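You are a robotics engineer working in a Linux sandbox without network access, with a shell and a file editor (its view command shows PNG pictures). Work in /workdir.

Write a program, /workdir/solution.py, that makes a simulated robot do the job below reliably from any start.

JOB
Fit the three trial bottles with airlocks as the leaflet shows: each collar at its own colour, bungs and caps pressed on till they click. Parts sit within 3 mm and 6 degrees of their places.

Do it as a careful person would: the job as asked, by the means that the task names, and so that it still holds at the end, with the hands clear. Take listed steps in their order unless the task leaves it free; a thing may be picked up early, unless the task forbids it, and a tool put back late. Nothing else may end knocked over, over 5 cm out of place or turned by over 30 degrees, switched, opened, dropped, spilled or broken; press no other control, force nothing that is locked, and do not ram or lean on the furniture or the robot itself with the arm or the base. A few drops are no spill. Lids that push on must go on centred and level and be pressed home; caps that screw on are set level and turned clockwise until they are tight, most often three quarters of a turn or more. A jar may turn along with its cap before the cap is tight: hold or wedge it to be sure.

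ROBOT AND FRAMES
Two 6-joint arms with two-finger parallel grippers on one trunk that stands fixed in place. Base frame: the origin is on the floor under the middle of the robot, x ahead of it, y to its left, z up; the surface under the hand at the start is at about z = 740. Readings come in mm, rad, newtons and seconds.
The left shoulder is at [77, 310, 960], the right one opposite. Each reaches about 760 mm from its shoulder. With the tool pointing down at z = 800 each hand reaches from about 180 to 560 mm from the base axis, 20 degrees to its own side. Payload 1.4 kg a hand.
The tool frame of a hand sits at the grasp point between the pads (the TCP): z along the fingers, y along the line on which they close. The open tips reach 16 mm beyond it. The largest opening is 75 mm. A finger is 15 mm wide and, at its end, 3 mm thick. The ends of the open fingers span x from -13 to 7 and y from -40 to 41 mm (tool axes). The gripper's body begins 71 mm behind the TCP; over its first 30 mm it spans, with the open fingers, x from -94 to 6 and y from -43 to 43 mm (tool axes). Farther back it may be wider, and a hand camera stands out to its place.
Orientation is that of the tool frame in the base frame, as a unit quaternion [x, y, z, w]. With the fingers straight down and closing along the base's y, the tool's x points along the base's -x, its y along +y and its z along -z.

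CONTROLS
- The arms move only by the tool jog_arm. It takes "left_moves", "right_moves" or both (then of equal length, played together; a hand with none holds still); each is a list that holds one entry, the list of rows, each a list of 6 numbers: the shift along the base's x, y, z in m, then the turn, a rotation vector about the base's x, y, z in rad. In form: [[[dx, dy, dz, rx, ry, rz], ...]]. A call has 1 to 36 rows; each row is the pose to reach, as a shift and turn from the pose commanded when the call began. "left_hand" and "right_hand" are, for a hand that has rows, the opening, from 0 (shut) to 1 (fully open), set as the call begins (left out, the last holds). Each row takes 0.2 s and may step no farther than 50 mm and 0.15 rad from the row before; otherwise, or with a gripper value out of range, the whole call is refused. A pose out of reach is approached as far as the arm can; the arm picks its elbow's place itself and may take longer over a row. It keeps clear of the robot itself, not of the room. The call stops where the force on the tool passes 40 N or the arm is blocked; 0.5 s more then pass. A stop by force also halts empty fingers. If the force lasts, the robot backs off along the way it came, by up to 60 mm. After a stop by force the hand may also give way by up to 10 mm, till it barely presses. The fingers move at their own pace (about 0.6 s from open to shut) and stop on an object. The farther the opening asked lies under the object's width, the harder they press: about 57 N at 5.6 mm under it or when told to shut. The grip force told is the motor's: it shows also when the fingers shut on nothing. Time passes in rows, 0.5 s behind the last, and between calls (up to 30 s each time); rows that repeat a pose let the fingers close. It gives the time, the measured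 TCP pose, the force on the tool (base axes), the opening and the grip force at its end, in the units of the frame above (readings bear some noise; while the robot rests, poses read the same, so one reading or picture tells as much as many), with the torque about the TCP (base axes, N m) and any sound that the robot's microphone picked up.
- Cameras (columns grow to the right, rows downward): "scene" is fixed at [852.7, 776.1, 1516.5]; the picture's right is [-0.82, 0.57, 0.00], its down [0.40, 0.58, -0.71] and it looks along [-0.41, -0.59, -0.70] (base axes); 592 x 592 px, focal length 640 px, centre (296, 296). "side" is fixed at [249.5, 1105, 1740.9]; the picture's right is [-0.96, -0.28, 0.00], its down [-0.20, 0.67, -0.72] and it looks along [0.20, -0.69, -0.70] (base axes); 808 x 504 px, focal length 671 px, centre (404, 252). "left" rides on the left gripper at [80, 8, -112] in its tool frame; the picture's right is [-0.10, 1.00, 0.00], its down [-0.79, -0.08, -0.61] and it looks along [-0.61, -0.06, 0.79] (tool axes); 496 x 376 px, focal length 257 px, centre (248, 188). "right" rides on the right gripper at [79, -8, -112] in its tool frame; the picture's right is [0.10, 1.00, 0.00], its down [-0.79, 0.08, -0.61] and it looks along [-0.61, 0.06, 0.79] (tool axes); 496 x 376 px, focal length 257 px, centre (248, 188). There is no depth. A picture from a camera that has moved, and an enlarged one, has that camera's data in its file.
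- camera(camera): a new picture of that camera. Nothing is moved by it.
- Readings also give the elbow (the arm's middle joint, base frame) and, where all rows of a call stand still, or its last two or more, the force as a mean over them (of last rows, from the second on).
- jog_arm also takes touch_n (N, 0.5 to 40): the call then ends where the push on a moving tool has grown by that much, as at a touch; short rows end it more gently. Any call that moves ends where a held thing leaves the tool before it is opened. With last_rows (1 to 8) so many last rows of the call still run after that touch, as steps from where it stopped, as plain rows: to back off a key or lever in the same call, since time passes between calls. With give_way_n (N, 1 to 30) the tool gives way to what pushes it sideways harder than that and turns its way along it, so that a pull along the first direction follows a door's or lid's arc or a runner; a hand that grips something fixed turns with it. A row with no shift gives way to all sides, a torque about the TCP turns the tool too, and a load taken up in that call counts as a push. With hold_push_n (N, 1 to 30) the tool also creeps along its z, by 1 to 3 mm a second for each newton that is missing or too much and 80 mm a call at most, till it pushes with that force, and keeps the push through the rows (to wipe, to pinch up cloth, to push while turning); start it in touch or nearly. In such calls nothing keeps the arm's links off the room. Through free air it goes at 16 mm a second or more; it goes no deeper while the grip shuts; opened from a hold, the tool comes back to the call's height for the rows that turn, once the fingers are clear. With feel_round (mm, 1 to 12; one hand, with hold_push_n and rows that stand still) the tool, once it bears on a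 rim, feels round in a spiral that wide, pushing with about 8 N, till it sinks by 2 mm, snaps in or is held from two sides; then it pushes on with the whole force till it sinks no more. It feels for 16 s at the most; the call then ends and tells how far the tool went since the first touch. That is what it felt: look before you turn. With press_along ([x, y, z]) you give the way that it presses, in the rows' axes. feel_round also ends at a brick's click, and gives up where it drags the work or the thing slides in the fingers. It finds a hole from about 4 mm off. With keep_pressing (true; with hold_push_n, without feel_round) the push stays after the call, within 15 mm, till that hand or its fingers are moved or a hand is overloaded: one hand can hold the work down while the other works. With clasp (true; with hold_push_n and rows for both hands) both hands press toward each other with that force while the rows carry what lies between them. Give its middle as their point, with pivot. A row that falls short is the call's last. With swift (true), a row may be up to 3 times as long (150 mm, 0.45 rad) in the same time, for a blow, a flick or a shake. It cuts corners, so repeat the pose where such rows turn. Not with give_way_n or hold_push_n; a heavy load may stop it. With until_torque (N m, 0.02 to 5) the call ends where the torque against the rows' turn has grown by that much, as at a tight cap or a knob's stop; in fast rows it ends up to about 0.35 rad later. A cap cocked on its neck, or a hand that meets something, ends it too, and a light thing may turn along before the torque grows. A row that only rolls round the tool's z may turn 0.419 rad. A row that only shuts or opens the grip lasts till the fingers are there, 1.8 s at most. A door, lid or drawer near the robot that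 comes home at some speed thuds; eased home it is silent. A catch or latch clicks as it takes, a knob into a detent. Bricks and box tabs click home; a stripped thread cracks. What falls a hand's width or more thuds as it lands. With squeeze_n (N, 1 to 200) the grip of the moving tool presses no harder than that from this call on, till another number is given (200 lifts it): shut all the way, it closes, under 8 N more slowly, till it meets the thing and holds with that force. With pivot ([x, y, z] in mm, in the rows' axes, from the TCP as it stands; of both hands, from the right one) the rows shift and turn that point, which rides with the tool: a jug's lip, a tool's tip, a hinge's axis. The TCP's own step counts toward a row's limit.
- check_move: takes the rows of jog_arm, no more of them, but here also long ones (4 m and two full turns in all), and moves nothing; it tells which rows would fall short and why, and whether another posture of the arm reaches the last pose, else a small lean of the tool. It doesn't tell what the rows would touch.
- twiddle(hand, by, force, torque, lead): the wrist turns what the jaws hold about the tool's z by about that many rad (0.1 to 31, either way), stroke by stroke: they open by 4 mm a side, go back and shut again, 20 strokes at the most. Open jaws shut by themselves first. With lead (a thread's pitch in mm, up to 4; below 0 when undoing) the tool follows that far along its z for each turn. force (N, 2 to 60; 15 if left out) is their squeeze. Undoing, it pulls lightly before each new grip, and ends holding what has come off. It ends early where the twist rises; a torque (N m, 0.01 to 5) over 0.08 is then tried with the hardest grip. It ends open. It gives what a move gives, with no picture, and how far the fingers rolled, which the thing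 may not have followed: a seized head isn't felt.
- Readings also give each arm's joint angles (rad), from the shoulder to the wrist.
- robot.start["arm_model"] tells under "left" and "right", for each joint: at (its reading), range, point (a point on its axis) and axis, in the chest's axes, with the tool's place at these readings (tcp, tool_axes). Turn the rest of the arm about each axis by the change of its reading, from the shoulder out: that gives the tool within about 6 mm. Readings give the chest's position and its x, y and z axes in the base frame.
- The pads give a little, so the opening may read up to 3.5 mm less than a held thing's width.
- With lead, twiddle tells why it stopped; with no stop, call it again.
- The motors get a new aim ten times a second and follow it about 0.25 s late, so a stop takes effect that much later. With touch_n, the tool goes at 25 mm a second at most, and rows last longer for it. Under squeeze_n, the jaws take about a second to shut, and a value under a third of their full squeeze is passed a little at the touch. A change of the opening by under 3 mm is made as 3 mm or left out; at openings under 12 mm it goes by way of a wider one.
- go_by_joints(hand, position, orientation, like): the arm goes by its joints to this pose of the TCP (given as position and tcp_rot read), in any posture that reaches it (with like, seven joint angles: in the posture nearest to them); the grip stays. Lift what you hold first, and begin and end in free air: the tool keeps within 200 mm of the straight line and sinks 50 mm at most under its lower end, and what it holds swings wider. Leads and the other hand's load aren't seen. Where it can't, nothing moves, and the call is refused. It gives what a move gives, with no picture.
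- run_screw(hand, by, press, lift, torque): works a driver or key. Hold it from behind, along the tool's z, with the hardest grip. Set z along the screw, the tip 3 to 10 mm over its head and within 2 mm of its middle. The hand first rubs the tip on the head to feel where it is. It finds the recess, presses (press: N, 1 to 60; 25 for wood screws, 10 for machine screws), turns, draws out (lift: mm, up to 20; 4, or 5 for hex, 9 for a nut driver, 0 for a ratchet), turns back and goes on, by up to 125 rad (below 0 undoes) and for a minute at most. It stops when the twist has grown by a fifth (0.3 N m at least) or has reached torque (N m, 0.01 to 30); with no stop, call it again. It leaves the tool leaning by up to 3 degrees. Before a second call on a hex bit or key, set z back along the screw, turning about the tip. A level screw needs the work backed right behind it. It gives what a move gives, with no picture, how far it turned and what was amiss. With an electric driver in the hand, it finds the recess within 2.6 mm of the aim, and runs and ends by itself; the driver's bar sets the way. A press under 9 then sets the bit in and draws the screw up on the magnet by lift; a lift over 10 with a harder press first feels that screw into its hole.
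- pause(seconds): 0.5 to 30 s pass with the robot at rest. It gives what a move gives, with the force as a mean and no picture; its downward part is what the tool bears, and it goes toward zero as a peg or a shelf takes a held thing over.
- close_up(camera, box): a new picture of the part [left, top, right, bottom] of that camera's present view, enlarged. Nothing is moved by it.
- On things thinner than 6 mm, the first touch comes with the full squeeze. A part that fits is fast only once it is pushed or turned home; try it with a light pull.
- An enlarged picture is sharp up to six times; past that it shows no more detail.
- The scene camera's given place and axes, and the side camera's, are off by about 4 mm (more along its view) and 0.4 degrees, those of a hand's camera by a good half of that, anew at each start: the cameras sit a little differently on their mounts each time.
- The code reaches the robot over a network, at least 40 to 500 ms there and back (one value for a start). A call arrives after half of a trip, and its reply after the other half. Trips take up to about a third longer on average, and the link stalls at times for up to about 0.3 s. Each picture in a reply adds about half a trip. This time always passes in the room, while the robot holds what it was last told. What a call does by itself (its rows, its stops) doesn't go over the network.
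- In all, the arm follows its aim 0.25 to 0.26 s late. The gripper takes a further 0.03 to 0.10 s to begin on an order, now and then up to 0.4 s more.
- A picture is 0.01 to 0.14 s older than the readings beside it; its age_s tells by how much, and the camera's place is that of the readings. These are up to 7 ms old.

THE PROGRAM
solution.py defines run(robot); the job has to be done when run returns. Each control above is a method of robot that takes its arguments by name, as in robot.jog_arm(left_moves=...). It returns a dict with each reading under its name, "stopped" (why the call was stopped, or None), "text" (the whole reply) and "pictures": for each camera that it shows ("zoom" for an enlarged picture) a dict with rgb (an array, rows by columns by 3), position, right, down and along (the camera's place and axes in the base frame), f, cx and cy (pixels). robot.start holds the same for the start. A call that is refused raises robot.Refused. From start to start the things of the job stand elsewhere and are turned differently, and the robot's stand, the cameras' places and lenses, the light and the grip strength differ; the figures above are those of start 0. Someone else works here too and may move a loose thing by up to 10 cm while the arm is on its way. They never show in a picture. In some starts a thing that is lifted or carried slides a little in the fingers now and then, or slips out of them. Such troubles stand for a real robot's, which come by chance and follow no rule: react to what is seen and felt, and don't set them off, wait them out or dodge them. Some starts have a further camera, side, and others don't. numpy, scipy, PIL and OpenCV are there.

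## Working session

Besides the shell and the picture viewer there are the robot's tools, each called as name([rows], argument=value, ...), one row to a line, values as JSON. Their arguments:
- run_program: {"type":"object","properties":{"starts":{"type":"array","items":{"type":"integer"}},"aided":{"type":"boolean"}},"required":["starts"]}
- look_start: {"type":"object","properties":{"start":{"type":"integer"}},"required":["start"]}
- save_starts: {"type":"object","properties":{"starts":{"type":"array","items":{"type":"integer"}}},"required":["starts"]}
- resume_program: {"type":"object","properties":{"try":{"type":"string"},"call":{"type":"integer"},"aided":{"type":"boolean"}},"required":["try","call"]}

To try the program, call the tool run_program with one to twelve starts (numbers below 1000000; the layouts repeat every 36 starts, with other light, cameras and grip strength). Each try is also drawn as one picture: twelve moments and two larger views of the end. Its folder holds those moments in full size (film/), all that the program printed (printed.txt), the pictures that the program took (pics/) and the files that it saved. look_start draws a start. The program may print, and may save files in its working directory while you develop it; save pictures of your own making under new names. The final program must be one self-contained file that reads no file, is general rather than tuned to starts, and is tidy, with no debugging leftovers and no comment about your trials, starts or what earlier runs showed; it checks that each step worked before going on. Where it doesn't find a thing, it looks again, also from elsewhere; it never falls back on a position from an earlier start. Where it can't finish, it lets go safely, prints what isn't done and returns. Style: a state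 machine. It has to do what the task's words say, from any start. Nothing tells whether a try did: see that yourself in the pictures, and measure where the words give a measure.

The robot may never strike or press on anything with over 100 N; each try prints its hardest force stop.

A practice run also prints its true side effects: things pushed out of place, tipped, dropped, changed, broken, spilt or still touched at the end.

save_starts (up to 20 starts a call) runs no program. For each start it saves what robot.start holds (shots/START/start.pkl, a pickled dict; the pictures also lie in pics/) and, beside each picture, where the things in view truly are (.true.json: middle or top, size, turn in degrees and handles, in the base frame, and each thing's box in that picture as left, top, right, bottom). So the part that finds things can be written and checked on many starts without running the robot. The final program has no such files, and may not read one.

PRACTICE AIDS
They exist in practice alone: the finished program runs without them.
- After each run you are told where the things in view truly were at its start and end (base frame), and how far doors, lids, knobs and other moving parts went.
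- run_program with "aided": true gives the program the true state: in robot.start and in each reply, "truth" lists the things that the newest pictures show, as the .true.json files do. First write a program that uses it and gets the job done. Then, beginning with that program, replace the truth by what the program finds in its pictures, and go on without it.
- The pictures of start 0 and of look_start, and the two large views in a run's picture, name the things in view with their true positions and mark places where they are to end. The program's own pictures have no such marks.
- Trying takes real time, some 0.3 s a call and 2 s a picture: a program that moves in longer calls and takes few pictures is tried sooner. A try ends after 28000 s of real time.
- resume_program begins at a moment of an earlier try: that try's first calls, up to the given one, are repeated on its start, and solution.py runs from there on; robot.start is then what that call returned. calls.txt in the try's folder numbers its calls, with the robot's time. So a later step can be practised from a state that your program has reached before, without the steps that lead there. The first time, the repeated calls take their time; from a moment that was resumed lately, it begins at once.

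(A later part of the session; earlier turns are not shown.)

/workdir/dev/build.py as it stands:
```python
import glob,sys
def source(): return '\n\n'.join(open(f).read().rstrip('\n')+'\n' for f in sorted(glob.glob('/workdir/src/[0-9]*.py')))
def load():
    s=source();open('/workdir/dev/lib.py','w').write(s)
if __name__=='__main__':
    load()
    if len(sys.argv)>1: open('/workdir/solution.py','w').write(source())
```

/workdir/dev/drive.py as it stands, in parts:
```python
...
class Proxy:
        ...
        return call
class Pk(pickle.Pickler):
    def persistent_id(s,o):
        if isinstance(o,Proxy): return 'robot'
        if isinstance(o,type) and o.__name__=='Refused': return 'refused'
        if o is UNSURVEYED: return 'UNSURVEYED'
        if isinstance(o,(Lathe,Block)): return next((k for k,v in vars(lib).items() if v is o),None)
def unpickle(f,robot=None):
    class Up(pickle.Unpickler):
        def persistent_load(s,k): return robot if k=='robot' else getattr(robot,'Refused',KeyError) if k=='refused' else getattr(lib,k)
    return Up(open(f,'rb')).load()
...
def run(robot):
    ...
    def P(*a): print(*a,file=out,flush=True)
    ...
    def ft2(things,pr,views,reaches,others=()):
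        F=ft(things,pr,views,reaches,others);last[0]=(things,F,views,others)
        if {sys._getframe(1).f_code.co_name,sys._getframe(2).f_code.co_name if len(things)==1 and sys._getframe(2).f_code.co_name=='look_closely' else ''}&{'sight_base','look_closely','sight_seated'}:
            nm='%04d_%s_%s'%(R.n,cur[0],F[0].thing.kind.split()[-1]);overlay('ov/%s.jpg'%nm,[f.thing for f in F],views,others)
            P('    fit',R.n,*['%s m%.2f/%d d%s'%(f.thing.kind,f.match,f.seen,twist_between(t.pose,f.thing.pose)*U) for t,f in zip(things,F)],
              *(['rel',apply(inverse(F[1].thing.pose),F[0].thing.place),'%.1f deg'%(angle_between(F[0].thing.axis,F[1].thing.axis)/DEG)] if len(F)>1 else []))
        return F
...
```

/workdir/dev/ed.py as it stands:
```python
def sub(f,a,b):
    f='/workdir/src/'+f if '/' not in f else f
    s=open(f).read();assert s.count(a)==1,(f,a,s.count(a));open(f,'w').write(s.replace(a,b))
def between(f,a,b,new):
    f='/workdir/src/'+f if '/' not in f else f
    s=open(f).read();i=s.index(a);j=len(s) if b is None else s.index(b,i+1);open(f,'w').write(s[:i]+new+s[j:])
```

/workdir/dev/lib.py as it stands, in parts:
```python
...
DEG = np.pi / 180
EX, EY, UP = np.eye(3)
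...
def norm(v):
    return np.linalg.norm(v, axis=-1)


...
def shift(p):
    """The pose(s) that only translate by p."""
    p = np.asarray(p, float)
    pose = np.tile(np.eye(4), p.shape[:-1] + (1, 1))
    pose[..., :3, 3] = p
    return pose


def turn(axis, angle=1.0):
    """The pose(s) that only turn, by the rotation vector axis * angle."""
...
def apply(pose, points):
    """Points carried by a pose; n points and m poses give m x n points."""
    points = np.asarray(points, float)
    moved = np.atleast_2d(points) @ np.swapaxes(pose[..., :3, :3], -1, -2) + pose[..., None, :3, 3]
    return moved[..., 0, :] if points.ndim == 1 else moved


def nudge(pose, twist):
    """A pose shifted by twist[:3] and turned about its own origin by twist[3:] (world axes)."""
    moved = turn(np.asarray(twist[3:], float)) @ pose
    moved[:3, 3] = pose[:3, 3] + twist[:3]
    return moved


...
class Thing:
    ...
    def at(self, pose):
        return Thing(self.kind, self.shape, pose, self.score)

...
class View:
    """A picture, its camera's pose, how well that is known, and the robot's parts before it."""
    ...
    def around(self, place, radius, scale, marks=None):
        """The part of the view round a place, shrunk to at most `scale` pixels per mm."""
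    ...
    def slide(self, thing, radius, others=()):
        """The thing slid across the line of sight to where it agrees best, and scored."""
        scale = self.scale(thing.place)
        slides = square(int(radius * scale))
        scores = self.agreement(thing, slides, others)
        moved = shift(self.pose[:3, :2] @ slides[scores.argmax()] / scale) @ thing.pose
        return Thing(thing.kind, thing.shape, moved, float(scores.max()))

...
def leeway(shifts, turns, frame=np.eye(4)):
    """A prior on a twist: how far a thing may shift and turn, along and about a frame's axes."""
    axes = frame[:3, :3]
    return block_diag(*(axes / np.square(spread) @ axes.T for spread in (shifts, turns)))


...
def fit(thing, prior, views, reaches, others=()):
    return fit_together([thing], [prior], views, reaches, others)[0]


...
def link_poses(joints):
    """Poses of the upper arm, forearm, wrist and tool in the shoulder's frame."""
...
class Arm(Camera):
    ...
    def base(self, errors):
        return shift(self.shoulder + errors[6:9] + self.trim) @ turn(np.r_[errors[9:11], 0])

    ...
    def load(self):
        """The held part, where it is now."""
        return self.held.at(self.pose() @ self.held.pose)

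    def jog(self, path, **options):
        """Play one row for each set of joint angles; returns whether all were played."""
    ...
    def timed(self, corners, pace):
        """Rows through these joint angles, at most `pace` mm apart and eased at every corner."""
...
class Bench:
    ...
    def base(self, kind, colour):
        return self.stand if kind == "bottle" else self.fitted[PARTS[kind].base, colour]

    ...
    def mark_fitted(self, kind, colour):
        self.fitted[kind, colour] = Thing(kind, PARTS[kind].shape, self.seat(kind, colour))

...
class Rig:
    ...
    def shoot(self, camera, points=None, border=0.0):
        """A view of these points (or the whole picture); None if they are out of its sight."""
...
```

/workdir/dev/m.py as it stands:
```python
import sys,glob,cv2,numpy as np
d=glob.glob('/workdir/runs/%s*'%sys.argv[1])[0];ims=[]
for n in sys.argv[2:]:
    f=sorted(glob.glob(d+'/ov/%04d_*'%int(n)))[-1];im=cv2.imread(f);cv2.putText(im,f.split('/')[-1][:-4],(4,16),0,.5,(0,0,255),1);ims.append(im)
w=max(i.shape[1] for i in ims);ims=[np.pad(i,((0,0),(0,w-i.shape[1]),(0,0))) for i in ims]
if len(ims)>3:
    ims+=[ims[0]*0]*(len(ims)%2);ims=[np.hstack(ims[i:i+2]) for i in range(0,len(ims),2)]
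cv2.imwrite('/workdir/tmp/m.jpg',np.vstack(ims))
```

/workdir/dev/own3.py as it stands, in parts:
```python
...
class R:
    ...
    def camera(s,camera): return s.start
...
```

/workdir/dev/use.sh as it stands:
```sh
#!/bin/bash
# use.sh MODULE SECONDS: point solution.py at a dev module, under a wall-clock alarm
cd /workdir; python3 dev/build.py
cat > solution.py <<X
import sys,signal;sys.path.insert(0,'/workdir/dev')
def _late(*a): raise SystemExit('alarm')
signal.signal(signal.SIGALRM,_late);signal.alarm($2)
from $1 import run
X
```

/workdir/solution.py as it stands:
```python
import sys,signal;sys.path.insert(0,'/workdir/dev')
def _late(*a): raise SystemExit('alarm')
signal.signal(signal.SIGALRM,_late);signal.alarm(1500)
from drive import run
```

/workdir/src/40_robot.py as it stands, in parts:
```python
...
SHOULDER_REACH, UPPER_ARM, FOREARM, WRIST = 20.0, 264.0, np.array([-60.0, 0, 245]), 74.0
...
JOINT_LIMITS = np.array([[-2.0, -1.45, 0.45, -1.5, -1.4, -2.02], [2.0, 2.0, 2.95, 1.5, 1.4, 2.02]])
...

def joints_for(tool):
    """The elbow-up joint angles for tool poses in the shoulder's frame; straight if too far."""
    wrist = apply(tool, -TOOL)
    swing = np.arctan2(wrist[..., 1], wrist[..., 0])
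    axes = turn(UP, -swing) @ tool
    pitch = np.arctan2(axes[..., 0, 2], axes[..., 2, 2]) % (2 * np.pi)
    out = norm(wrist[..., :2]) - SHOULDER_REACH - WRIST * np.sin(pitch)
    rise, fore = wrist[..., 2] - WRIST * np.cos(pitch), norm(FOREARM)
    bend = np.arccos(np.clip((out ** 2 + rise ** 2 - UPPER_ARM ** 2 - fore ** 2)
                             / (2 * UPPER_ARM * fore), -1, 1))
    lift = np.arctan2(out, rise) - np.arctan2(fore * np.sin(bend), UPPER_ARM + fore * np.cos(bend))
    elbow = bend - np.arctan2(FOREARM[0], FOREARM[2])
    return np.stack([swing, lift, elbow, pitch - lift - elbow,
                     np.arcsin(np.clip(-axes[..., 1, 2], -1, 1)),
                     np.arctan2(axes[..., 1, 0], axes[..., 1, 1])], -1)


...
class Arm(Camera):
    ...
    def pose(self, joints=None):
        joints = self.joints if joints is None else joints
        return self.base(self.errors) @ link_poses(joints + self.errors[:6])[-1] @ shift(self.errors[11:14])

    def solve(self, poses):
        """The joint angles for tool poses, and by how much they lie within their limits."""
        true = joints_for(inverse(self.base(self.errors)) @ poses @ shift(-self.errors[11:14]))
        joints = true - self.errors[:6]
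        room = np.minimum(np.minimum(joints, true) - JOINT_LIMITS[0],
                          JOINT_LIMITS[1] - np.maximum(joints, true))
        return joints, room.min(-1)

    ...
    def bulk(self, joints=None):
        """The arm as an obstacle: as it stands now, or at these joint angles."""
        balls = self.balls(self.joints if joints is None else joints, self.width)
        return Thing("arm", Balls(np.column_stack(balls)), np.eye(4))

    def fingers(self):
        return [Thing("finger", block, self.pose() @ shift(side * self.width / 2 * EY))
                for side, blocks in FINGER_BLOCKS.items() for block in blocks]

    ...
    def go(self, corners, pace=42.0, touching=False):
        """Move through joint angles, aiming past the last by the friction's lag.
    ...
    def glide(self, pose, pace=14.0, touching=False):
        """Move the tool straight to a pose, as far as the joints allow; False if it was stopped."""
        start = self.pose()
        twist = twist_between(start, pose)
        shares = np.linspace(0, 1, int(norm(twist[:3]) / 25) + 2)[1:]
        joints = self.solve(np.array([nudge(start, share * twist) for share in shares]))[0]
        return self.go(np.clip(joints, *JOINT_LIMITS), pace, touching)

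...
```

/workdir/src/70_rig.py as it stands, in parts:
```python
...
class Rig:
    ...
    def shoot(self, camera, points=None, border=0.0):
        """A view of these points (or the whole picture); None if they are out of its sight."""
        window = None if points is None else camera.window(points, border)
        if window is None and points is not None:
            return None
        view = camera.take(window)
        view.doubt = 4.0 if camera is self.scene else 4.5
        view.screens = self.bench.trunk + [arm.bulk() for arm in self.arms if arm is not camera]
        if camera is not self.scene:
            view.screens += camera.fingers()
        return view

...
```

```bash
cd /workdir; cat runs/024_start7/out.txt | cut -c1-170 | grep -v '^\(pick\|carry\|release\|approach\|align\|insert\|watch\|choose\) '
```

```text
    route body [ 682.3 -181.5  771.4] t1 right cost 7.4 slant 54 tilt 54 back 66 trim [0. 0. 0.] -> ('body', 'red')
    fit 397 body m0.47/773 d[-0.9 -0.6  0.3 -0.7  1.  -0. ]
    route body [ 682.3 -181.5  771.5] t0 right cost 7.6 slant 54 tilt 54 back 66 trim [-3.8 -3.2 -1.5] -> ('body', 'red')
    regard 402 body m0.42 d [-0.3  1.1 -3.5 -0.9 -0.3  1.3]
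    regard 408 body m0.38 d [-1.4 -0.2  1.7  0.9 -2.5 -1.2]
    fit 408 body m0.27/1404 d[-0.1  0.5 -0.   0.5  0.5  0. ] bung m0.65/867 d[ 0.2 -0.8  0.8 -0.1 -0.6 -0. ] rel [-3.5 -0.2 52. ] 1.8 deg
    fit 412 body m0.21/1428 d[-0.1  0.1 -0.2 -0.2  0.5 -0. ] bung m0.48/843 d[ 0.1  0.2 -0.1 -0.1 -0.3 -0. ] rel [ 1.   0.3 53.3] 0.8 deg
    fit 416 body m0.27/1415 d[-0.3  0.3  0.5 -0.4  0.7 -0. ] bung m0.36/855 d[-1.4  0.4  0.7  0.2  0.1 -0. ] rel [ 0.1  0.3 49.6] 1.0 deg
    jog 417 r [458.  227.2 910.8] lag [-1.1  0.4 -1.4] F [ 7.  11.3  2.7] w 31.6 13.2
    jog 418 r [456.3 227.3 924.6] lag [-1.3 -2.9 -7.1] F [ -8.6 -13.3  -2.1] w 31.6 13.3
    regard 421 body m0.35 d [ 0.4 -1.3 -0.2 -0.1 -4.9 -0. ]
    fit 421 body m0.25/1428 d[-0.8  0.7 -0.1  0.3  0.4  0. ] bung m0.65/851 d[ 0.  -0.2  0.4 -0.2  0.5 -0. ] rel [ 0.7  2.2 59.8] 5.7 deg
    fit 425 body m0.15/958 d[ 0.1  0.5 -0.5  0.2 -0.  -0. ] bung m0.11/543 d[ 0.7  0.3 -0.1 -0.2 -0.3 -0. ] rel [ 13.6 -15.3 -15.4] 6.4 deg
## Trying again: the bung for the body is not where it was.
recover call 425 t=657 real=61 cpu=4
set_aside call 425 t=657 real=61 cpu=4
    regard 427 body m0.15 d [ 3.  -2.4  4.1  1.3 11.9 -1.7]
put_down call 430 t=671 real=81 cpu=4
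    route body [ 682.3 -181.5  771.5] t0 right cost 7.3 slant 54 tilt 54 back 66 trim [0. 0. 0.] -> ('body', 'red')
    fit 438 body m0.27/773 d[-0.  -0.  -0.1  0.2  0.1 -0. ]
## Trying again: the body is not where it was.
recover call 438 t=680 real=89 cpu=5
survey call 438 t=680 real=89 cpu=5
    found 31 body [ 666 -219  756] t88 0.32; bell [451 -20 763] t0 0.63; bell [ 448 -132  763] t0 0.65; bell [655 -34 753] t1 0.62; cap [ 482 -242  752] t18 0.63; cap [36
    route body [ 666.5 -219.1  756. ] t88 right cost 23.4 slant 118 tilt 32 back 58 trim [0. 0. 0.] -> [  0.7   0.7   0.  489.  -78.6 765.9]
    fit 481 body m0.40/698 d[-0.2  0.  -0.1 -0.   0.  -0.4]
    route body [ 666.5 -219.1  756.3] t88 right cost 23.6 slant 118 tilt 33 back 58 trim [ 4.1  1.6 -2. ] -> [  0.7   0.7   0.  489.  -78.6 765.9]
    regard 486 body m0.38 d [ 0.3  0.8  0.1  0.2 -0.9  0.5]
put_down call 488 t=757 real=167 cpu=27
    route body [489.  -78.6 765.9] t89 left cost 8.8 slant 65 tilt 28 back 64 trim [0. 0. 0.] -> ('body', 'red')
    fit 498 body m0.37/1366 d[-0.3 -0.2 -0.3  0.4 -0.2  0.5]
    fit 502 body m0.31/1541 d[-0.2 -0.4 -0.5 -0.  -0.4 -0.3]
    fit 506 body m0.31/1366 d[-0.2 -0.3 -0.2 -0.6 -0.3 -0.1]
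    route body [489.  -78.6 766.8] t84 left cost 7.8 slant 65 tilt 24 back 64 trim [ 6.4  8.1 12.1] -> ('body', 'red')
## Trying again: the fingers did not get round the body.
recover call 510 t=795 real=195 cpu=29
survey call 511 t=798 real=198 cpu=29
    found 31 body [488 -73 766] t89 0.31; bell [451 -20 763] t0 0.63; bell [ 448 -132  763] t0 0.68; bell [656 -34 753] t1 0.63; cap [ 359 -179  747] t3 0.59; cap [ 482 -
    route body [487.7 -72.9 766. ] t89 left cost 7.8 slant 65 tilt 28 back 64 trim [0. 0. 0.] -> ('body', 'red')
    fit 554 body m0.35/1496 d[ 0.1 -0.1  0.2 -0.2  0.3 -0. ]
    route body [487.7 -72.9 766.3] t87 left cost 7.9 slant 65 tilt 26 back 64 trim [3.1 6.4 2. ] -> ('body', 'red')
    regard 561 body m0.43 d [-0.8 -1.2 -1.2 -0.1 -1.  -0.1]
    regard 568 body m0.48 d [-1.9  0.4  0.9  0.2 -2.3  0.5]
    fit 568 body m0.40/1462 d[ 0.  -0.   0.  -0.1 -0.  -0. ] bung m0.10/675 d[-0.6 -0.3 -0.  -0.3  0.2 -0. ] rel [-8.3 -7.5 52.1] 3.0 deg
## Trying again: the bung for the body is not where it was.
finish call 568 t=896 real=286 cpu=50
END fitted 11 hitches 4 real=296 cpu=50
```

```bash
cd /workdir/dev; python3 - <<'E'
from drive import *
np.set_printoptions(precision=2,suppress=True,linewidth=220)
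for n,st,nm,q0,c,q,aim,pl,pace,t,r in pickle.load(open('../runs/024_start7/jogs.pkl','rb')):
    if 400<n<428 and nm=='right': print(n,st,'tgt',c[-1],'missed',(c[-1]-q)/DEG,'aim-q',(aim-q)/DEG,'xyz',link_poses(c[-1])[-1][:3,3].round(0),link_poses(q)[-1][:3,3].round(0),pace,r)
E
python3 m.py 024 408 416 421 425
```

```text
401 pick tgt [ 0.15  0.97  1.24  0.01 -0.26 -0.25] missed [ 0.06 -0.07  0.39 -0.3  -0.   -0.07] aim-q [ 0.03 -0.48  0.25  0.29 -0.11 -0.17] xyz [ 621.  127. -128.] [ 622.  126. -127.] 14.0 True
403 carry tgt [ 0.94  1.05  0.65  0.49 -0.   -0.08] missed [-0.37  0.55 -1.08  0.46 -0.36  0.01] aim-q [-0.26  0.96 -1.22  1.06  0.16  0.56] xyz [397. 540. -14.] [393. 541. -15.] 42.0 True
404 carry tgt [ 0.94  1.04  0.72  0.43 -0.   -0.08] missed [-0.04 -0.55  0.19 -0.29  0.04 -0.06] aim-q [-0.13  0.01  0.25 -0.77 -0.49  0.04] xyz [397. 541. -28.] [396. 541. -34.] 7 True
409 align tgt [ 0.94  1.09  0.63  0.51 -0.01 -0.08] missed [ 0.08  0.6  -0.77  0.41  0.01 -0.1 ] aim-q [-0.06  0.72 -0.62  0.87 -0.48 -0.59] xyz [397. 538. -35.] [397. 537. -33.] 5 True
413 align tgt [ 0.94  1.07  0.68  0.47  0.   -0.08] missed [-0.07  0.04 -0.03 -0.12 -0.06  0.16] aim-q [ 0.06 -0.4   0.21 -0.74  0.48 -0.47] xyz [397. 538. -36.] [396. 538. -36.] 5 True
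417 insert tgt [ 0.94  1.04  0.78  0.38  0.   -0.09] missed [ 0.13  0.45 -0.07  0.62  0.09 -0.09] aim-q [ 0.16  0.03  0.16 -0.06  0.26  0.05] xyz [396. 538. -48.] [398. 539. -41.] 4 True
418 insert tgt [ 0.94  1.04  0.72  0.45  0.   -0.09] missed [-0.03 -0.1   0.43  0.05 -0.04  0.09] aim-q [ 0.04  0.36  0.03  0.71  0.26 -0.3 ] xyz [396. 537. -30.] [396. 539. -27.] 6 True
422 align tgt [ 0.95  1.28  0.45  0.8   0.01 -0.09] missed [ 0.01  0.45  0.93  5.31  0.02 -0.14] aim-q [ 0.1   0.68  0.37  5.59  0.52 -0.6 ] xyz [ 370.  506. -123.] [ 384.  526. -102.] 5 True
426 set_aside tgt [ 0.95  1.02  0.8   0.59  0.01 -0.09] missed [ 0.05 -0.54  0.66 -1.11  0.17 -0.09] aim-q [-0.01 -0.78  0.49 -1.49 -0.04 -0.34] xyz [370. 504. -72.] [369. 502. -76.] 8 True
```

View /workdir/tmp/m.jpg

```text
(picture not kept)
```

```bash
cd /workdir/dev; cat > e.py <<'E'
from ed import *
sub('40_robot.py','''        shares = np.linspace(0, 1, int(norm(twist[:3]) / 25) + 2)[1:]
        joints = self.solve(np.array([nudge(start, share * twist) for share in shares]))[0]
        return self.go(np.clip(joints, *JOINT_LIMITS), pace, touching)''','''        shares = np.linspace(0, 1, 21)
        room = self.solve(np.array([nudge(start, share * twist) for share in shares]))[1]
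        share = shares[np.cumprod(room >= min(room[0], 0) - 0.005) > 0][-1]
        shares = np.linspace(0, share, int(share * norm(twist[:3]) / 25) + 2)[1:]
        return self.go(self.solve(np.array([nudge(start, part * twist) for part in shares]))[0], pace, touching)''')
sub('40_robot.py','''        """The joint angles for tool poses, and by how much they lie within their limits."""''','''        """The joint angles for tool poses, and the room left to their limits.

        The room is in rad, or in tenths of a metre by which the arm could still stretch.
        """''')
sub('40_robot.py','''        room = np.minimum(np.minimum(joints, true) - JOINT_LIMITS[0],
                          JOINT_LIMITS[1] - np.maximum(joints, true))
        return joints, room.min(-1)''','''        low, high = np.minimum(joints, true), np.maximum(joints, true)
        room = np.minimum(low - JOINT_LIMITS[0], JOINT_LIMITS[1] - high).min(-1)
        return joints, np.minimum(room, (stretch(JOINT_LIMITS[0, 2]) - stretch(low[..., 2])) / 100)''')
sub('40_robot.py','''def joints_for(''','''def stretch(elbow):
    """How far the wrist is from the shoulder."""
    return norm(apply(turn(EY, elbow), FOREARM) + UPPER_ARM * UP)


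def joints_for(''')
sub('70_rig.py','''        view.screens = self.bench.trunk + [arm.bulk() for arm in self.arms if arm is not camera]
        if camera is not self.scene:
            view.screens += camera.fingers()
''','''        view.screens = self.bench.trunk + [arm.bulk() for arm in self.arms if arm is not camera]
        view.screens += [finger for arm in self.arms for finger in arm.fingers()]
''')
D='/workdir/dev/drive.py'
sub(D,"            P('    fit',","            Pk(open('ov/%s.pkl'%nm,'wb')).dump((things,F,views,others))\n            P('    fit',")
sub(D,"class Pk(pickle.Pickler):\n","def remake(picture,pose,doubt,screens):\n    v=View(picture,pose);v.doubt=doubt;v.screens=screens;return v\nclass Pk(pickle.Pickler):\n    def reducer_override(s,o):\n        if isinstance(o,View): return remake,(dict(rgb=o.rgb,f=o.focal,cx=o.centre[0],cy=o.centre[1]),o.pose,o.doubt,o.screens)\n        return NotImplemented\n")
sub('/workdir/dev/m.py',"'/ov/%04d_*'","'/ov/%04d_*.jpg'")
sub('/workdir/dev/m.py',"if len(ims)>3:","if len(ims)>3 and w<1000:")
E
python3 e.py; cat > /workdir/tmp/cfg.json <<'E'
{"verbose":["insert"],"until":11,"resume":"/workdir/runs/023_start7/ck/0340_choose.pkl","patch":"job.rig.watcher=None\nfor k in job.bench.fitted: job.bench.mark_fitted(*k)\njob.arm.glide(shift(-10*EX+40*UP)@job.arm.pose())"}
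E
./use.sh drive 600; python3 -c "import drive"
```

```text
(no output)
```

resume_program(try="023_start7", call=340)

```text
start 7: the program ran to its end; ended at 670 s after 103 calls; force stops 0; side effects: none; picture: runs/025_start7/film.png
truly, at the start (base frame, mm): trial bottle stand middle [473.0, 154.0, 755.0], turned -78.0 degrees; amber bottle middle [613.0, 531.0, 800.0], turned -95.0 degrees; red collar middle [532.0, 464.0, 755.0], turned -4.0 degrees; airlock body middle [515.0, -179.0, 781.0], turned -145.0 degrees; airlock bell middle [449.0, -17.0, 763.0], turned 164.0 degrees; amber bottle middle [648.0, 450.0, 800.0], turned 104.0 degrees; yellow collar middle [514.0, 377.0, 755.0], turned -95.0 degrees; airlock body middle [667.0, -225.0, 771.0], turned 88.0 degrees; airlock bell middle [445.0, -129.0, 763.0], turned 156.0 degrees; amber bottle middle [623.0, 341.0, 800.0], turned -140.0 degrees; green collar middle [541.0, 551.0, 755.0], turned -126.0 degrees; airlock body middle [677.0, -178.0, 771.0], turned 177.0 degrees; airlock bell middle [654.0, -31.0, 753.0], turned -172.0 degrees; bung middle [429.0, 536.0, 763.0], turned 90.0 degrees; airlock cap middle [359.0, -55.0, 745.0], turned -34.0 degrees; bung middle [442.0, 464.0, 763.0], turned -95.0 degrees
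truly, at the end (base frame, mm): trial bottle stand middle [473.0, 154.0, 755.0], turned -78.0 degrees; amber bottle middle [460.0, 238.0, 800.0], turned -127.0 degrees; red collar middle [461.0, 237.0, 835.0], turned 39.0 degrees; airlock body middle [493.0, 73.0, 872.0], turned -120.0 degrees; airlock bell middle [449.0, -17.0, 763.0], turned 164.0 degrees; amber bottle middle [493.0, 73.0, 800.0], turned 110.0 degrees; yellow collar middle [477.0, 155.0, 835.0], turned 117.0 degrees; airlock body middle [478.0, 155.0, 872.0], turned 86.0 degrees; airlock bell middle [445.0, -129.0, 763.0], turned 156.0 degrees; amber bottle middle [478.0, 155.0, 800.0], turned -158.0 degrees; green collar middle [494.0, 73.0, 835.0], turned -159.0 degrees; airlock body middle [677.0, -178.0, 771.0], turned 177.0 degrees; airlock bell middle [654.0, -31.0, 753.0], turned -172.0 degrees; bung middle [460.0, 238.0, 850.0], turned -17.0 degrees; airlock cap middle [359.0, -55.0, 745.0], turned -34.0 degrees; bung middle [493.0, 73.0, 850.0], turned -146.0 degrees
```

```bash
cd /workdir; cat > dev/o.sh <<'E'
#!/bin/bash
cat /workdir/runs/$1*/out.txt | cut -c1-170 | grep -v '^\(pick\|carry\|release\|approach\|align\|insert\|watch\|choose\|check\|press\) '
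E
chmod +x dev/o.sh; dev/o.sh 025
```

```text
    route body [ 520.1 -181.2  781.4] t0 right cost 3.3 slant 36 tilt 36 back 74 trim [0. 0. 0.] -> ('body', 'green')
    fit 346 body m0.38/769 d[ 0.1  0.1 -0.1 -0.2  0.3 -0. ]
    route body [ 520.1 -181.2  781.5] t0 right cost 3.5 slant 35 tilt 35 back 74 trim [-2.1  1.3  0.4] -> ('body', 'green')
    regard 352 body m0.40 d [ 0.   0.4 -1.1 -0.6 -0.5  0.4]
    regard 358 body m0.40 d [-0.  -0.3 -0.4  1.3  0.4 -1. ]
    fit 358 body m0.43/1500 d[-0.9 -0.7  0.3 -0.6  0.8 -0. ] bung m0.57/977 d[ 1.   0.3 -0.2  0.1 -0.7 -0.1] rel [ 1.7 -2.2 59.2] 2.8 deg
    fit 362 body m0.37/1439 d[-0.7  0.   0.6  0.9  0.3  0. ] bung m0.52/965 d[-0.6 -0.1  0.6 -0.1  0.  -0.1] rel [ 0.7 -1.  49.3] 0.4 deg
    fit 366 body m0.38/1429 d[ 0.8  0.7 -0.8 -0.  -0.9 -0. ] bung m0.46/983 d[-1.   0.8 -0.6 -0.1  0.3 -0. ] rel [-0.8  2.5 51.7] 1.6 deg
    fit 370 body m0.31/1484 d[-1.7 -1.6  0.2 -0.1  0.6 -0. ] bung m0.59/985 d[-1.  -2.4  0.3 -0.  -0.1 -0. ] rel [-1.1  0.1 49.4] 0.4 deg
    jog 371 r [499.   71.2 900.8] lag [-0.7 -2.3 -1.8] F [8.  6.9 3.6] w 30.6 11.1
    jog 372 r [495.7  69.3 915. ] lag [-1.5 -1.1  1.8] F [ 3.7  3.7 -1.1] w 30.6 11.1
    regard 375 body m0.44 d [-2.   0.   0.5 -0.5 12.1  0.5]
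    fit 375 body m0.32/1448 d[-1.3 -1.2  0.6  1.2 -0.9 -0. ] bung m0.61/983 d[ 0.8 -0.  -0.1 -0.2 -0.3 -0. ] rel [ 0.2 -0.2 57. ] 10.7 deg
    fit 379 body m0.28/1237 d[-0.3 -0.3 -0.1  1.3 -0.5  0. ] bung m0.62/915 d[-1.1  2.  -0.2  0.1  0.  -0. ] rel [ 2.3  0.  49.7] 0.8 deg
    fit 383 body m0.33/1257 d[-0.1 -0.7  0.1 -0.   0.1 -0. ] bung m0.48/936 d[ 0.7  0.2 -0.2 -0.   0.1 -0. ] rel [ 0.4 -2.6 50. ] 0.2 deg
    fit 387 body m0.31/1249 d[ 0.8  1.2 -0.   0.  -0.1 -0. ] bung m0.50/945 d[ 0.4 -0.7 -0.6  0.1  0.1 -0. ] rel [-2.2  0.2 50.4] 0.2 deg
    fit 391 body m0.32/1236 d[-0.3 -0.3 -0.1 -0.1  0.1  0. ] bung m0.54/939 d[ 1.  -1.  -0.2 -0.  -0.   0. ] rel [-1.2 -1.3 49. ] 0.4 deg
    jog 393 r [496.2  70.4 895.9] lag [ 1.  -1.1 -4.3] F [0.4 0.1 3. ] w 30.6 11.4
    jog 394 r [497.6  69.2 886.4] lag [-0.9  0.6 -2.6] F [-2.4 -1.5  2.6] w 30.6 10.8
    jog 395 r [496.8  70.9 880.4] lag [ 0.2 -1.4 -4.5] F [-1.  -1.4  4. ] w 30.6 10.6
    fit 400 body m0.33/1122 d[-1.4 -1.6  0.9 -1.4  0.2 -0. ] bung m0.40/695 d[-1.6 -2.2  1.5 -1.4 -1.8 -0. ] rel [ 0.1  0.9 21.7] 2.0 deg
    route body [ 672.8 -228.4  771.3] t1 right cost 5.2 slant 44 tilt 45 back 74 trim [0. 0. 0.] -> ('body', 'yellow')
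    fit 405 body m0.53/773 d[-0.8 -0.7  0.5 -0.4 -0.  -0. ]
    route body [ 672.8 -228.4  771.5] t0 right cost 5.5 slant 45 tilt 45 back 74 trim [-1.6 -5.1 -0.6] -> ('body', 'yellow')
    regard 410 body m0.47 d [-1.6  0.4 -3.6  0.5  0.4 -0.5]
    regard 416 body m0.48 d [ 0.2  0.5  0.4  0.4 -0.1 -0.4]
    fit 416 body m0.36/1395 d[-1.1 -0.9 -0.   0.2  0.4  0. ] bung m0.62/987 d[ 1.1  1.6 -1.2 -0.2 -0.7 -0. ] rel [ 0.  -3.9 58. ] 0.8 deg
    fit 420 body m0.44/1367 d[ 0.4  0.1  0.7 -0.2 -0.4 -0. ] bung m0.44/989 d[ 1.5 -0.1 -0.5 -0.1  0.1  0. ] rel [ 0.1 -1.1 51.1] 0.4 deg
    fit 424 body m0.48/1387 d[ 0.1 -0.2 -0.3 -0.2 -0.  -0. ] bung m0.41/984 d[-1.2 -0.1  0.1 -0.1  0.4 -0. ] rel [-1.   3.2 53.3] 0.8 deg
    fit 428 body m0.43/1394 d[-0.4 -0.1  0.3  0.2  0.2 -0. ] bung m0.52/990 d[ 0.4  0.9  0.3  0.6 -0.7 -0. ] rel [ 1.1 -0.5 47.7] 1.2 deg
    fit 432 body m0.39/1360 d[ 0.3 -0.1 -0.1  0.1  0.2  0. ] bung m0.55/978 d[-1.2  1.1  0.  -0.2  0.  -0. ] rel [ 2.3  0.9 46.9] 0.3 deg
    jog 434 r [483.6 156.1 901.1] lag [-1.1  1.4 -3.7] F [ -9.5 -10.9  -0.3] w 30.6 11.9
    jog 435 r [481.  155.2 890.5] lag [ 2.1  0.1 -2.8] F [0.3 2.1 3.2] w 30.6 12.4
    jog 436 r [482.8 153.8 882.8] lag [ 0.7  1.2 -3. ] F [-4.9 -6.7  0.2] w 30.6 11.9
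    fit 441 body m0.32/1147 d[-0.7 -1.8  0.5 -1.5 -0.5 -0.2] bung m0.52/664 d[-0.9 -1.5  0.8 -0.   0.4  0. ] rel [ 0.3  0.  22. ] 1.7 deg
finish call 441 t=658 real=130 cpu=10
END fitted 11 hitches 0 real=136 cpu=10
```

```bash
cd /workdir/dev; ls ../runs/025_start7/ck | tr '\n' ' '; cat > probe3.py <<'E'
from drive import *
import glob
np.set_printoptions(precision=2,suppress=True,linewidth=200)
def run(robot):
    R=Proxy(robot);job,name,R.n=unpickle('/workdir/runs/025_start7/ck/0413_align.pkl',R)
    arm=job.arm;rig=job.rig;out=open('out.txt','w');base=job.base;rng=np.random.default_rng(1);L=[]
    P0=shift(3*UP)@arm.pose()
    def look():
        nonlocal base
        v=rig.shoot(arm,base.corners,10);v.doubt=.05
        b=v.around(base.place,45,1.5).slide(base,7)
        return fit(b,leeway(3,.01*DEG),[v],(2,1.5,1,.7,.5),[arm.load()]).thing.place
    p0=look();base=base.at(shift(p0-base.place)@base.pose)
    for m in ('hold','same','dither'):
        E=[];V=[]
        for k in range(7):
            T=shift(np.r_[rng.uniform(-2,2,2),0])@P0;q=arm.solve(T)[0]
            if m=='hold': rows=arm.timed([arm.aim,q],5)+[q]*12
            if m=='same':
                pre=arm.solve(shift(12*UP)@T)[0]+np.array([.4,0,0,0,1.3,1.3])*DEG
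                rows=arm.timed([arm.aim,pre],8)+[pre]+arm.timed([pre,q],4)+[q]
            if m=='dither':
                A=np.array([.3,.6,-.6,1.0,1.0,1.0])*DEG
                rows=[q+A*a for a in (1,1,-.85,-.85,.7,.7,-.55,-.55,.4,.4,-.25,-.25,.1,0,0)]
            arm.jog(rows);e=arm.pose()[:3,3]-T[:3,3];v=p0-look();E.append(e);V.append(v);L.append((m,q,arm.joints,e,v))
            print(m,'read err',e,'joint',(arm.joints-q)/DEG,'true-read',v,file=out)
        E=np.array(E);V=np.array(V);print('==',m,'read sd',E.std(0),'true-read sd',V.std(0),'true sd',(E+V).std(0),file=out)
E
./use.sh probe3 600
```

```text
0341_choose.pkl 0351_carry.pkl 0355_align.pkl 0370_insert.pkl 0372_align.pkl 0392_insert.pkl 0397_check.pkl 0400_choose.pkl 0409_carry.pkl 0413_align.pkl 0433_insert.pkl 0438_check.pkl 
```

resume_program(try="025_start7", call=413)

```text
start 7: the program ran to its end; ended at 709 s after 43 calls; force stops 0; side effects: trial lock1 is still touched; picture: runs/026_start7/film.png
truly, at the start (base frame, mm): trial bottle stand middle [473.0, 154.0, 755.0], turned -78.0 degrees; amber bottle middle [613.0, 531.0, 800.0], turned -95.0 degrees; red collar middle [532.0, 464.0, 755.0], turned -4.0 degrees; airlock body middle [515.0, -179.0, 781.0], turned -145.0 degrees; airlock bell middle [449.0, -17.0, 763.0], turned 164.0 degrees; amber bottle middle [648.0, 450.0, 800.0], turned 104.0 degrees; yellow collar middle [514.0, 377.0, 755.0], turned -95.0 degrees; airlock body middle [667.0, -225.0, 771.0], turned 88.0 degrees; airlock bell middle [445.0, -129.0, 763.0], turned 156.0 degrees; amber bottle middle [623.0, 341.0, 800.0], turned -140.0 degrees; green collar middle [541.0, 551.0, 755.0], turned -126.0 degrees; airlock body middle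 [677.0, -178.0, 771.0], turned 177.0 degrees; airlock bell middle [654.0, -31.0, 753.0], turned -172.0 degrees; bung middle [429.0, 536.0, 763.0], turned 90.0 degrees; airlock cap middle [359.0, -55.0, 745.0], turned -34.0 degrees; bung middle [442.0, 464.0, 763.0], turned -95.0 degrees
truly, at the end (base frame, mm): trial bottle stand middle [473.0, 154.0, 755.0], turned -78.0 degrees; amber bottle middle [460.0, 238.0, 800.0], turned -127.0 degrees; red collar middle [461.0, 237.0, 835.0], turned 39.0 degrees; airlock body middle [493.0, 73.0, 872.0], turned -120.0 degrees; airlock bell middle [449.0, -17.0, 763.0], turned 164.0 degrees; amber bottle middle [493.0, 73.0, 800.0], turned 110.0 degrees; yellow collar middle [478.0, 154.0, 835.0], turned 117.0 degrees; airlock body middle [477.0, 154.0, 913.0], turned 87.0 degrees; airlock bell middle [445.0, -129.0, 763.0], turned 156.0 degrees; amber bottle middle [478.0, 155.0, 800.0], turned -158.0 degrees; green collar middle [494.0, 73.0, 835.0], turned -159.0 degrees; airlock body middle [677.0, -178.0, 771.0], turned 177.0 degrees; airlock bell middle [654.0, -31.0, 753.0], turned -172.0 degrees; bung middle [460.0, 238.0, 850.0], turned -17.0 degrees; airlock cap middle [359.0, -55.0, 745.0], turned -34.0 degrees; bung middle [493.0, 73.0, 850.0], turned -146.0 degrees
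```

```bash
cd /workdir; cat runs/026_start7/out.txt
```

```text
hold read err [2.1  1.73 4.32] joint [-0.05 -0.04 -0.47 -0.3  -0.03 -0.06] true-read [ 0.11 -0.32  1.72]
hold read err [2.07 1.05 1.14] joint [-0.1   0.44 -0.92  0.2  -0.08 -0.12] true-read [ 0.88 -0.76  1.11]
hold read err [ 0.87 -0.05 -2.29] joint [-0.05  0.43 -0.36  0.12  0.03 -0.01] true-read [-0.65  0.33 -0.05]
hold read err [1.74 1.25 1.7 ] joint [-0.03  0.3  -0.74  0.07  0.1   0.14] true-read [-0.52  0.4   1.21]
hold read err [-1.   -1.85 -5.6 ] joint [-0.01  0.4   0.06  0.43  0.1   0.02] true-read [-0.23  0.07 -0.32]
hold read err [ 0.3  -0.43  0.31] joint [-0.03 -0.19  0.34 -0.27  0.06  0.05] true-read [ 0.37 -0.55  1.36]
hold read err [ 1.11 -0.24  0.38] joint [-0.1   0.1  -0.22  0.03 -0.07 -0.19] true-read [ 1.25 -1.33  1.21]
== hold read sd [1.03 1.14 2.92] true-read sd [0.66 0.58 0.71] true sd [1.34 1.28 3.59]
same read err [ 0.21 -2.5  -1.56] joint [-0.08  0.28 -0.54  0.97  0.36  0.18] true-read [-0.27  0.14  0.51]
same read err [-0.13 -2.26 -3.37] joint [-0.03  0.31 -0.19  0.63  0.45  0.36] true-read [ 0.17 -0.46  0.28]
same read err [-0.29 -1.84  1.33] joint [ 0.01  0.37 -1.36  1.73  0.52  0.48] true-read [0.07 0.01 0.89]
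same read err [-0.5  -1.77  0.59] joint [-0.09 -0.06 -0.25  0.74  0.01  0.29] true-read [0.1  0.15 1.46]
same read err [-0.38 -1.67 -0.92] joint [ 0.01  0.2  -0.47  0.85  0.37  0.25] true-read [-0.12  0.38  0.82]
same read err [-0.48 -1.43  3.24] joint [-0.03 -0.05 -0.83  1.21  0.19  0.24] true-read [-0.25  0.33  1.58]
same read err [-0.44 -2.11 -1.95] joint [-0.    0.23 -0.36  0.84  0.42  0.24] true-read [ 0.01 -0.12  0.45]
== same read sd [0.24 0.34 2.07] true-read sd [0.16 0.27 0.46] true sd [0.25 0.55 2.49]
dither read err [-1.44 -2.9  -4.17] joint [-0.09 -0.08  0.65  0.25 -0.11 -0.13] true-read [ 0.5  -0.89 -0.3 ]
dither read err [-0.38 -2.07 -3.78] joint [-0.13  0.2   0.13  0.34 -0.19 -0.16] true-read [ 0.57 -0.76 -0.23]
dither read err [1.38 0.29 1.82] joint [-0.11  0.58 -1.54  1.06 -0.17 -0.15] true-read [ 0.65 -0.64  1.06]
dither read err [-0.92 -0.97 -0.42] joint [ 0.01 -0.27  0.5  -0.06 -0.03 -0.2 ] true-read [ 1.1  -1.12  0.56]
dither read err [1.47 0.44 1.76] joint [-0.05  0.44 -1.18  0.71  0.07 -0.19] true-read [ 0.3  -0.1   0.95]
dither read err [ 0.16 -2.83 -3.58] joint [-0.16  0.28 -0.12  0.62  0.04 -0.11] true-read [-0.15 -0.16 -0.  ]
dither read err [1.5  0.07 1.59] joint [-0.11  0.29 -0.85  0.47 -0.07 -0.2 ] true-read [ 0.98 -1.13  0.75]
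== dither read sd [1.13 1.36 2.59] true-read sd [0.39 0.39 0.53] true sd [1.18 1.4  3.11]
```

```bash
cd /workdir; ls; wc -l src/* dev/*.py; cat tmp/cfg.json; cat dev/use.sh; cat dev/build.py
```

```text
dev
pics
runs
shots
solution.py
src
start0
tmp
    20 src/00_head.py
   306 src/10_geometry.py
   128 src/20_shapes.py
   248 src/30_vision.py
   285 src/40_robot.py
   263 src/50_finding.py
    61 src/55_bench.py
    89 src/60_planning.py
   198 src/65_grasping.py
   170 src/70_rig.py
    88 src/75_looking.py
   267 src/80_job.py
     5 dev/beam.py
     7 dev/build.py
    32 dev/cal1.py
    31 dev/cal2.py
    22 dev/collect.py
    21 dev/data.py
    88 dev/drive.py
    34 dev/e.py
     6 dev/ed.py
    37 dev/exp1.py
    83 dev/fit0.py
    17 dev/hand1.py
     7 dev/hand2.py
    62 dev/kin0.py
    22 dev/leaf.py
  2145 dev/lib.py
     8 dev/m.py
    14 dev/m1.py
    14 dev/own1.py
    40 dev/own2.py
    11 dev/own3.py
    13 dev/play.py
    11 dev/play2.py
    11 dev/play3.py
    13 dev/plot.py
    14 dev/probe1.py
    24 dev/probe2.py
    27 dev/probe3.py
    40 dev/prof.py
    41 dev/prof2.py
    12 dev/t_furn.py
    11 dev/t_inf.py
    27 dev/t_parts.py
    24 dev/t_route.py
     9 dev/t_stand.py
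    10 dev/t_stand2.py
    10 dev/t_stiff.py
    14 dev/t_vp.py
    13 dev/tools_montage.py
     7 dev/tools_truth.py
    12 dev/top.py
    16 dev/util.py
     5 dev/v1.py
  5193 total
{"verbose":["insert"],"until":11,"resume":"/workdir/runs/023_start7/ck/0340_choose.pkl","patch":"job.rig.watcher=None\nfor k in job.bench.fitted: job.bench.mark_fitted(*k)\njob.arm.glide(shift(-10*EX+40*UP)@job.arm.pose())"}
#!/bin/bash
# use.sh MODULE SECONDS: point solution.py at a dev module, under a wall-clock alarm
cd /workdir; python3 dev/build.py
cat > solution.py <<X
import sys,signal;sys.path.insert(0,'/workdir/dev')
def _late(*a): raise SystemExit('alarm')
signal.signal(signal.SIGALRM,_late);signal.alarm($2)
from $1 import run
X
import glob,sys
def source(): return '\n\n'.join(open(f).read().rstrip('\n')+'\n' for f in sorted(glob.glob('/workdir/src/[0-9]*.py')))
def load():
    s=source();open('/workdir/dev/lib.py','w').write(s)
if __name__=='__main__':
    load()
    if len(sys.argv)>1: open('/workdir/solution.py','w').write(source())
```

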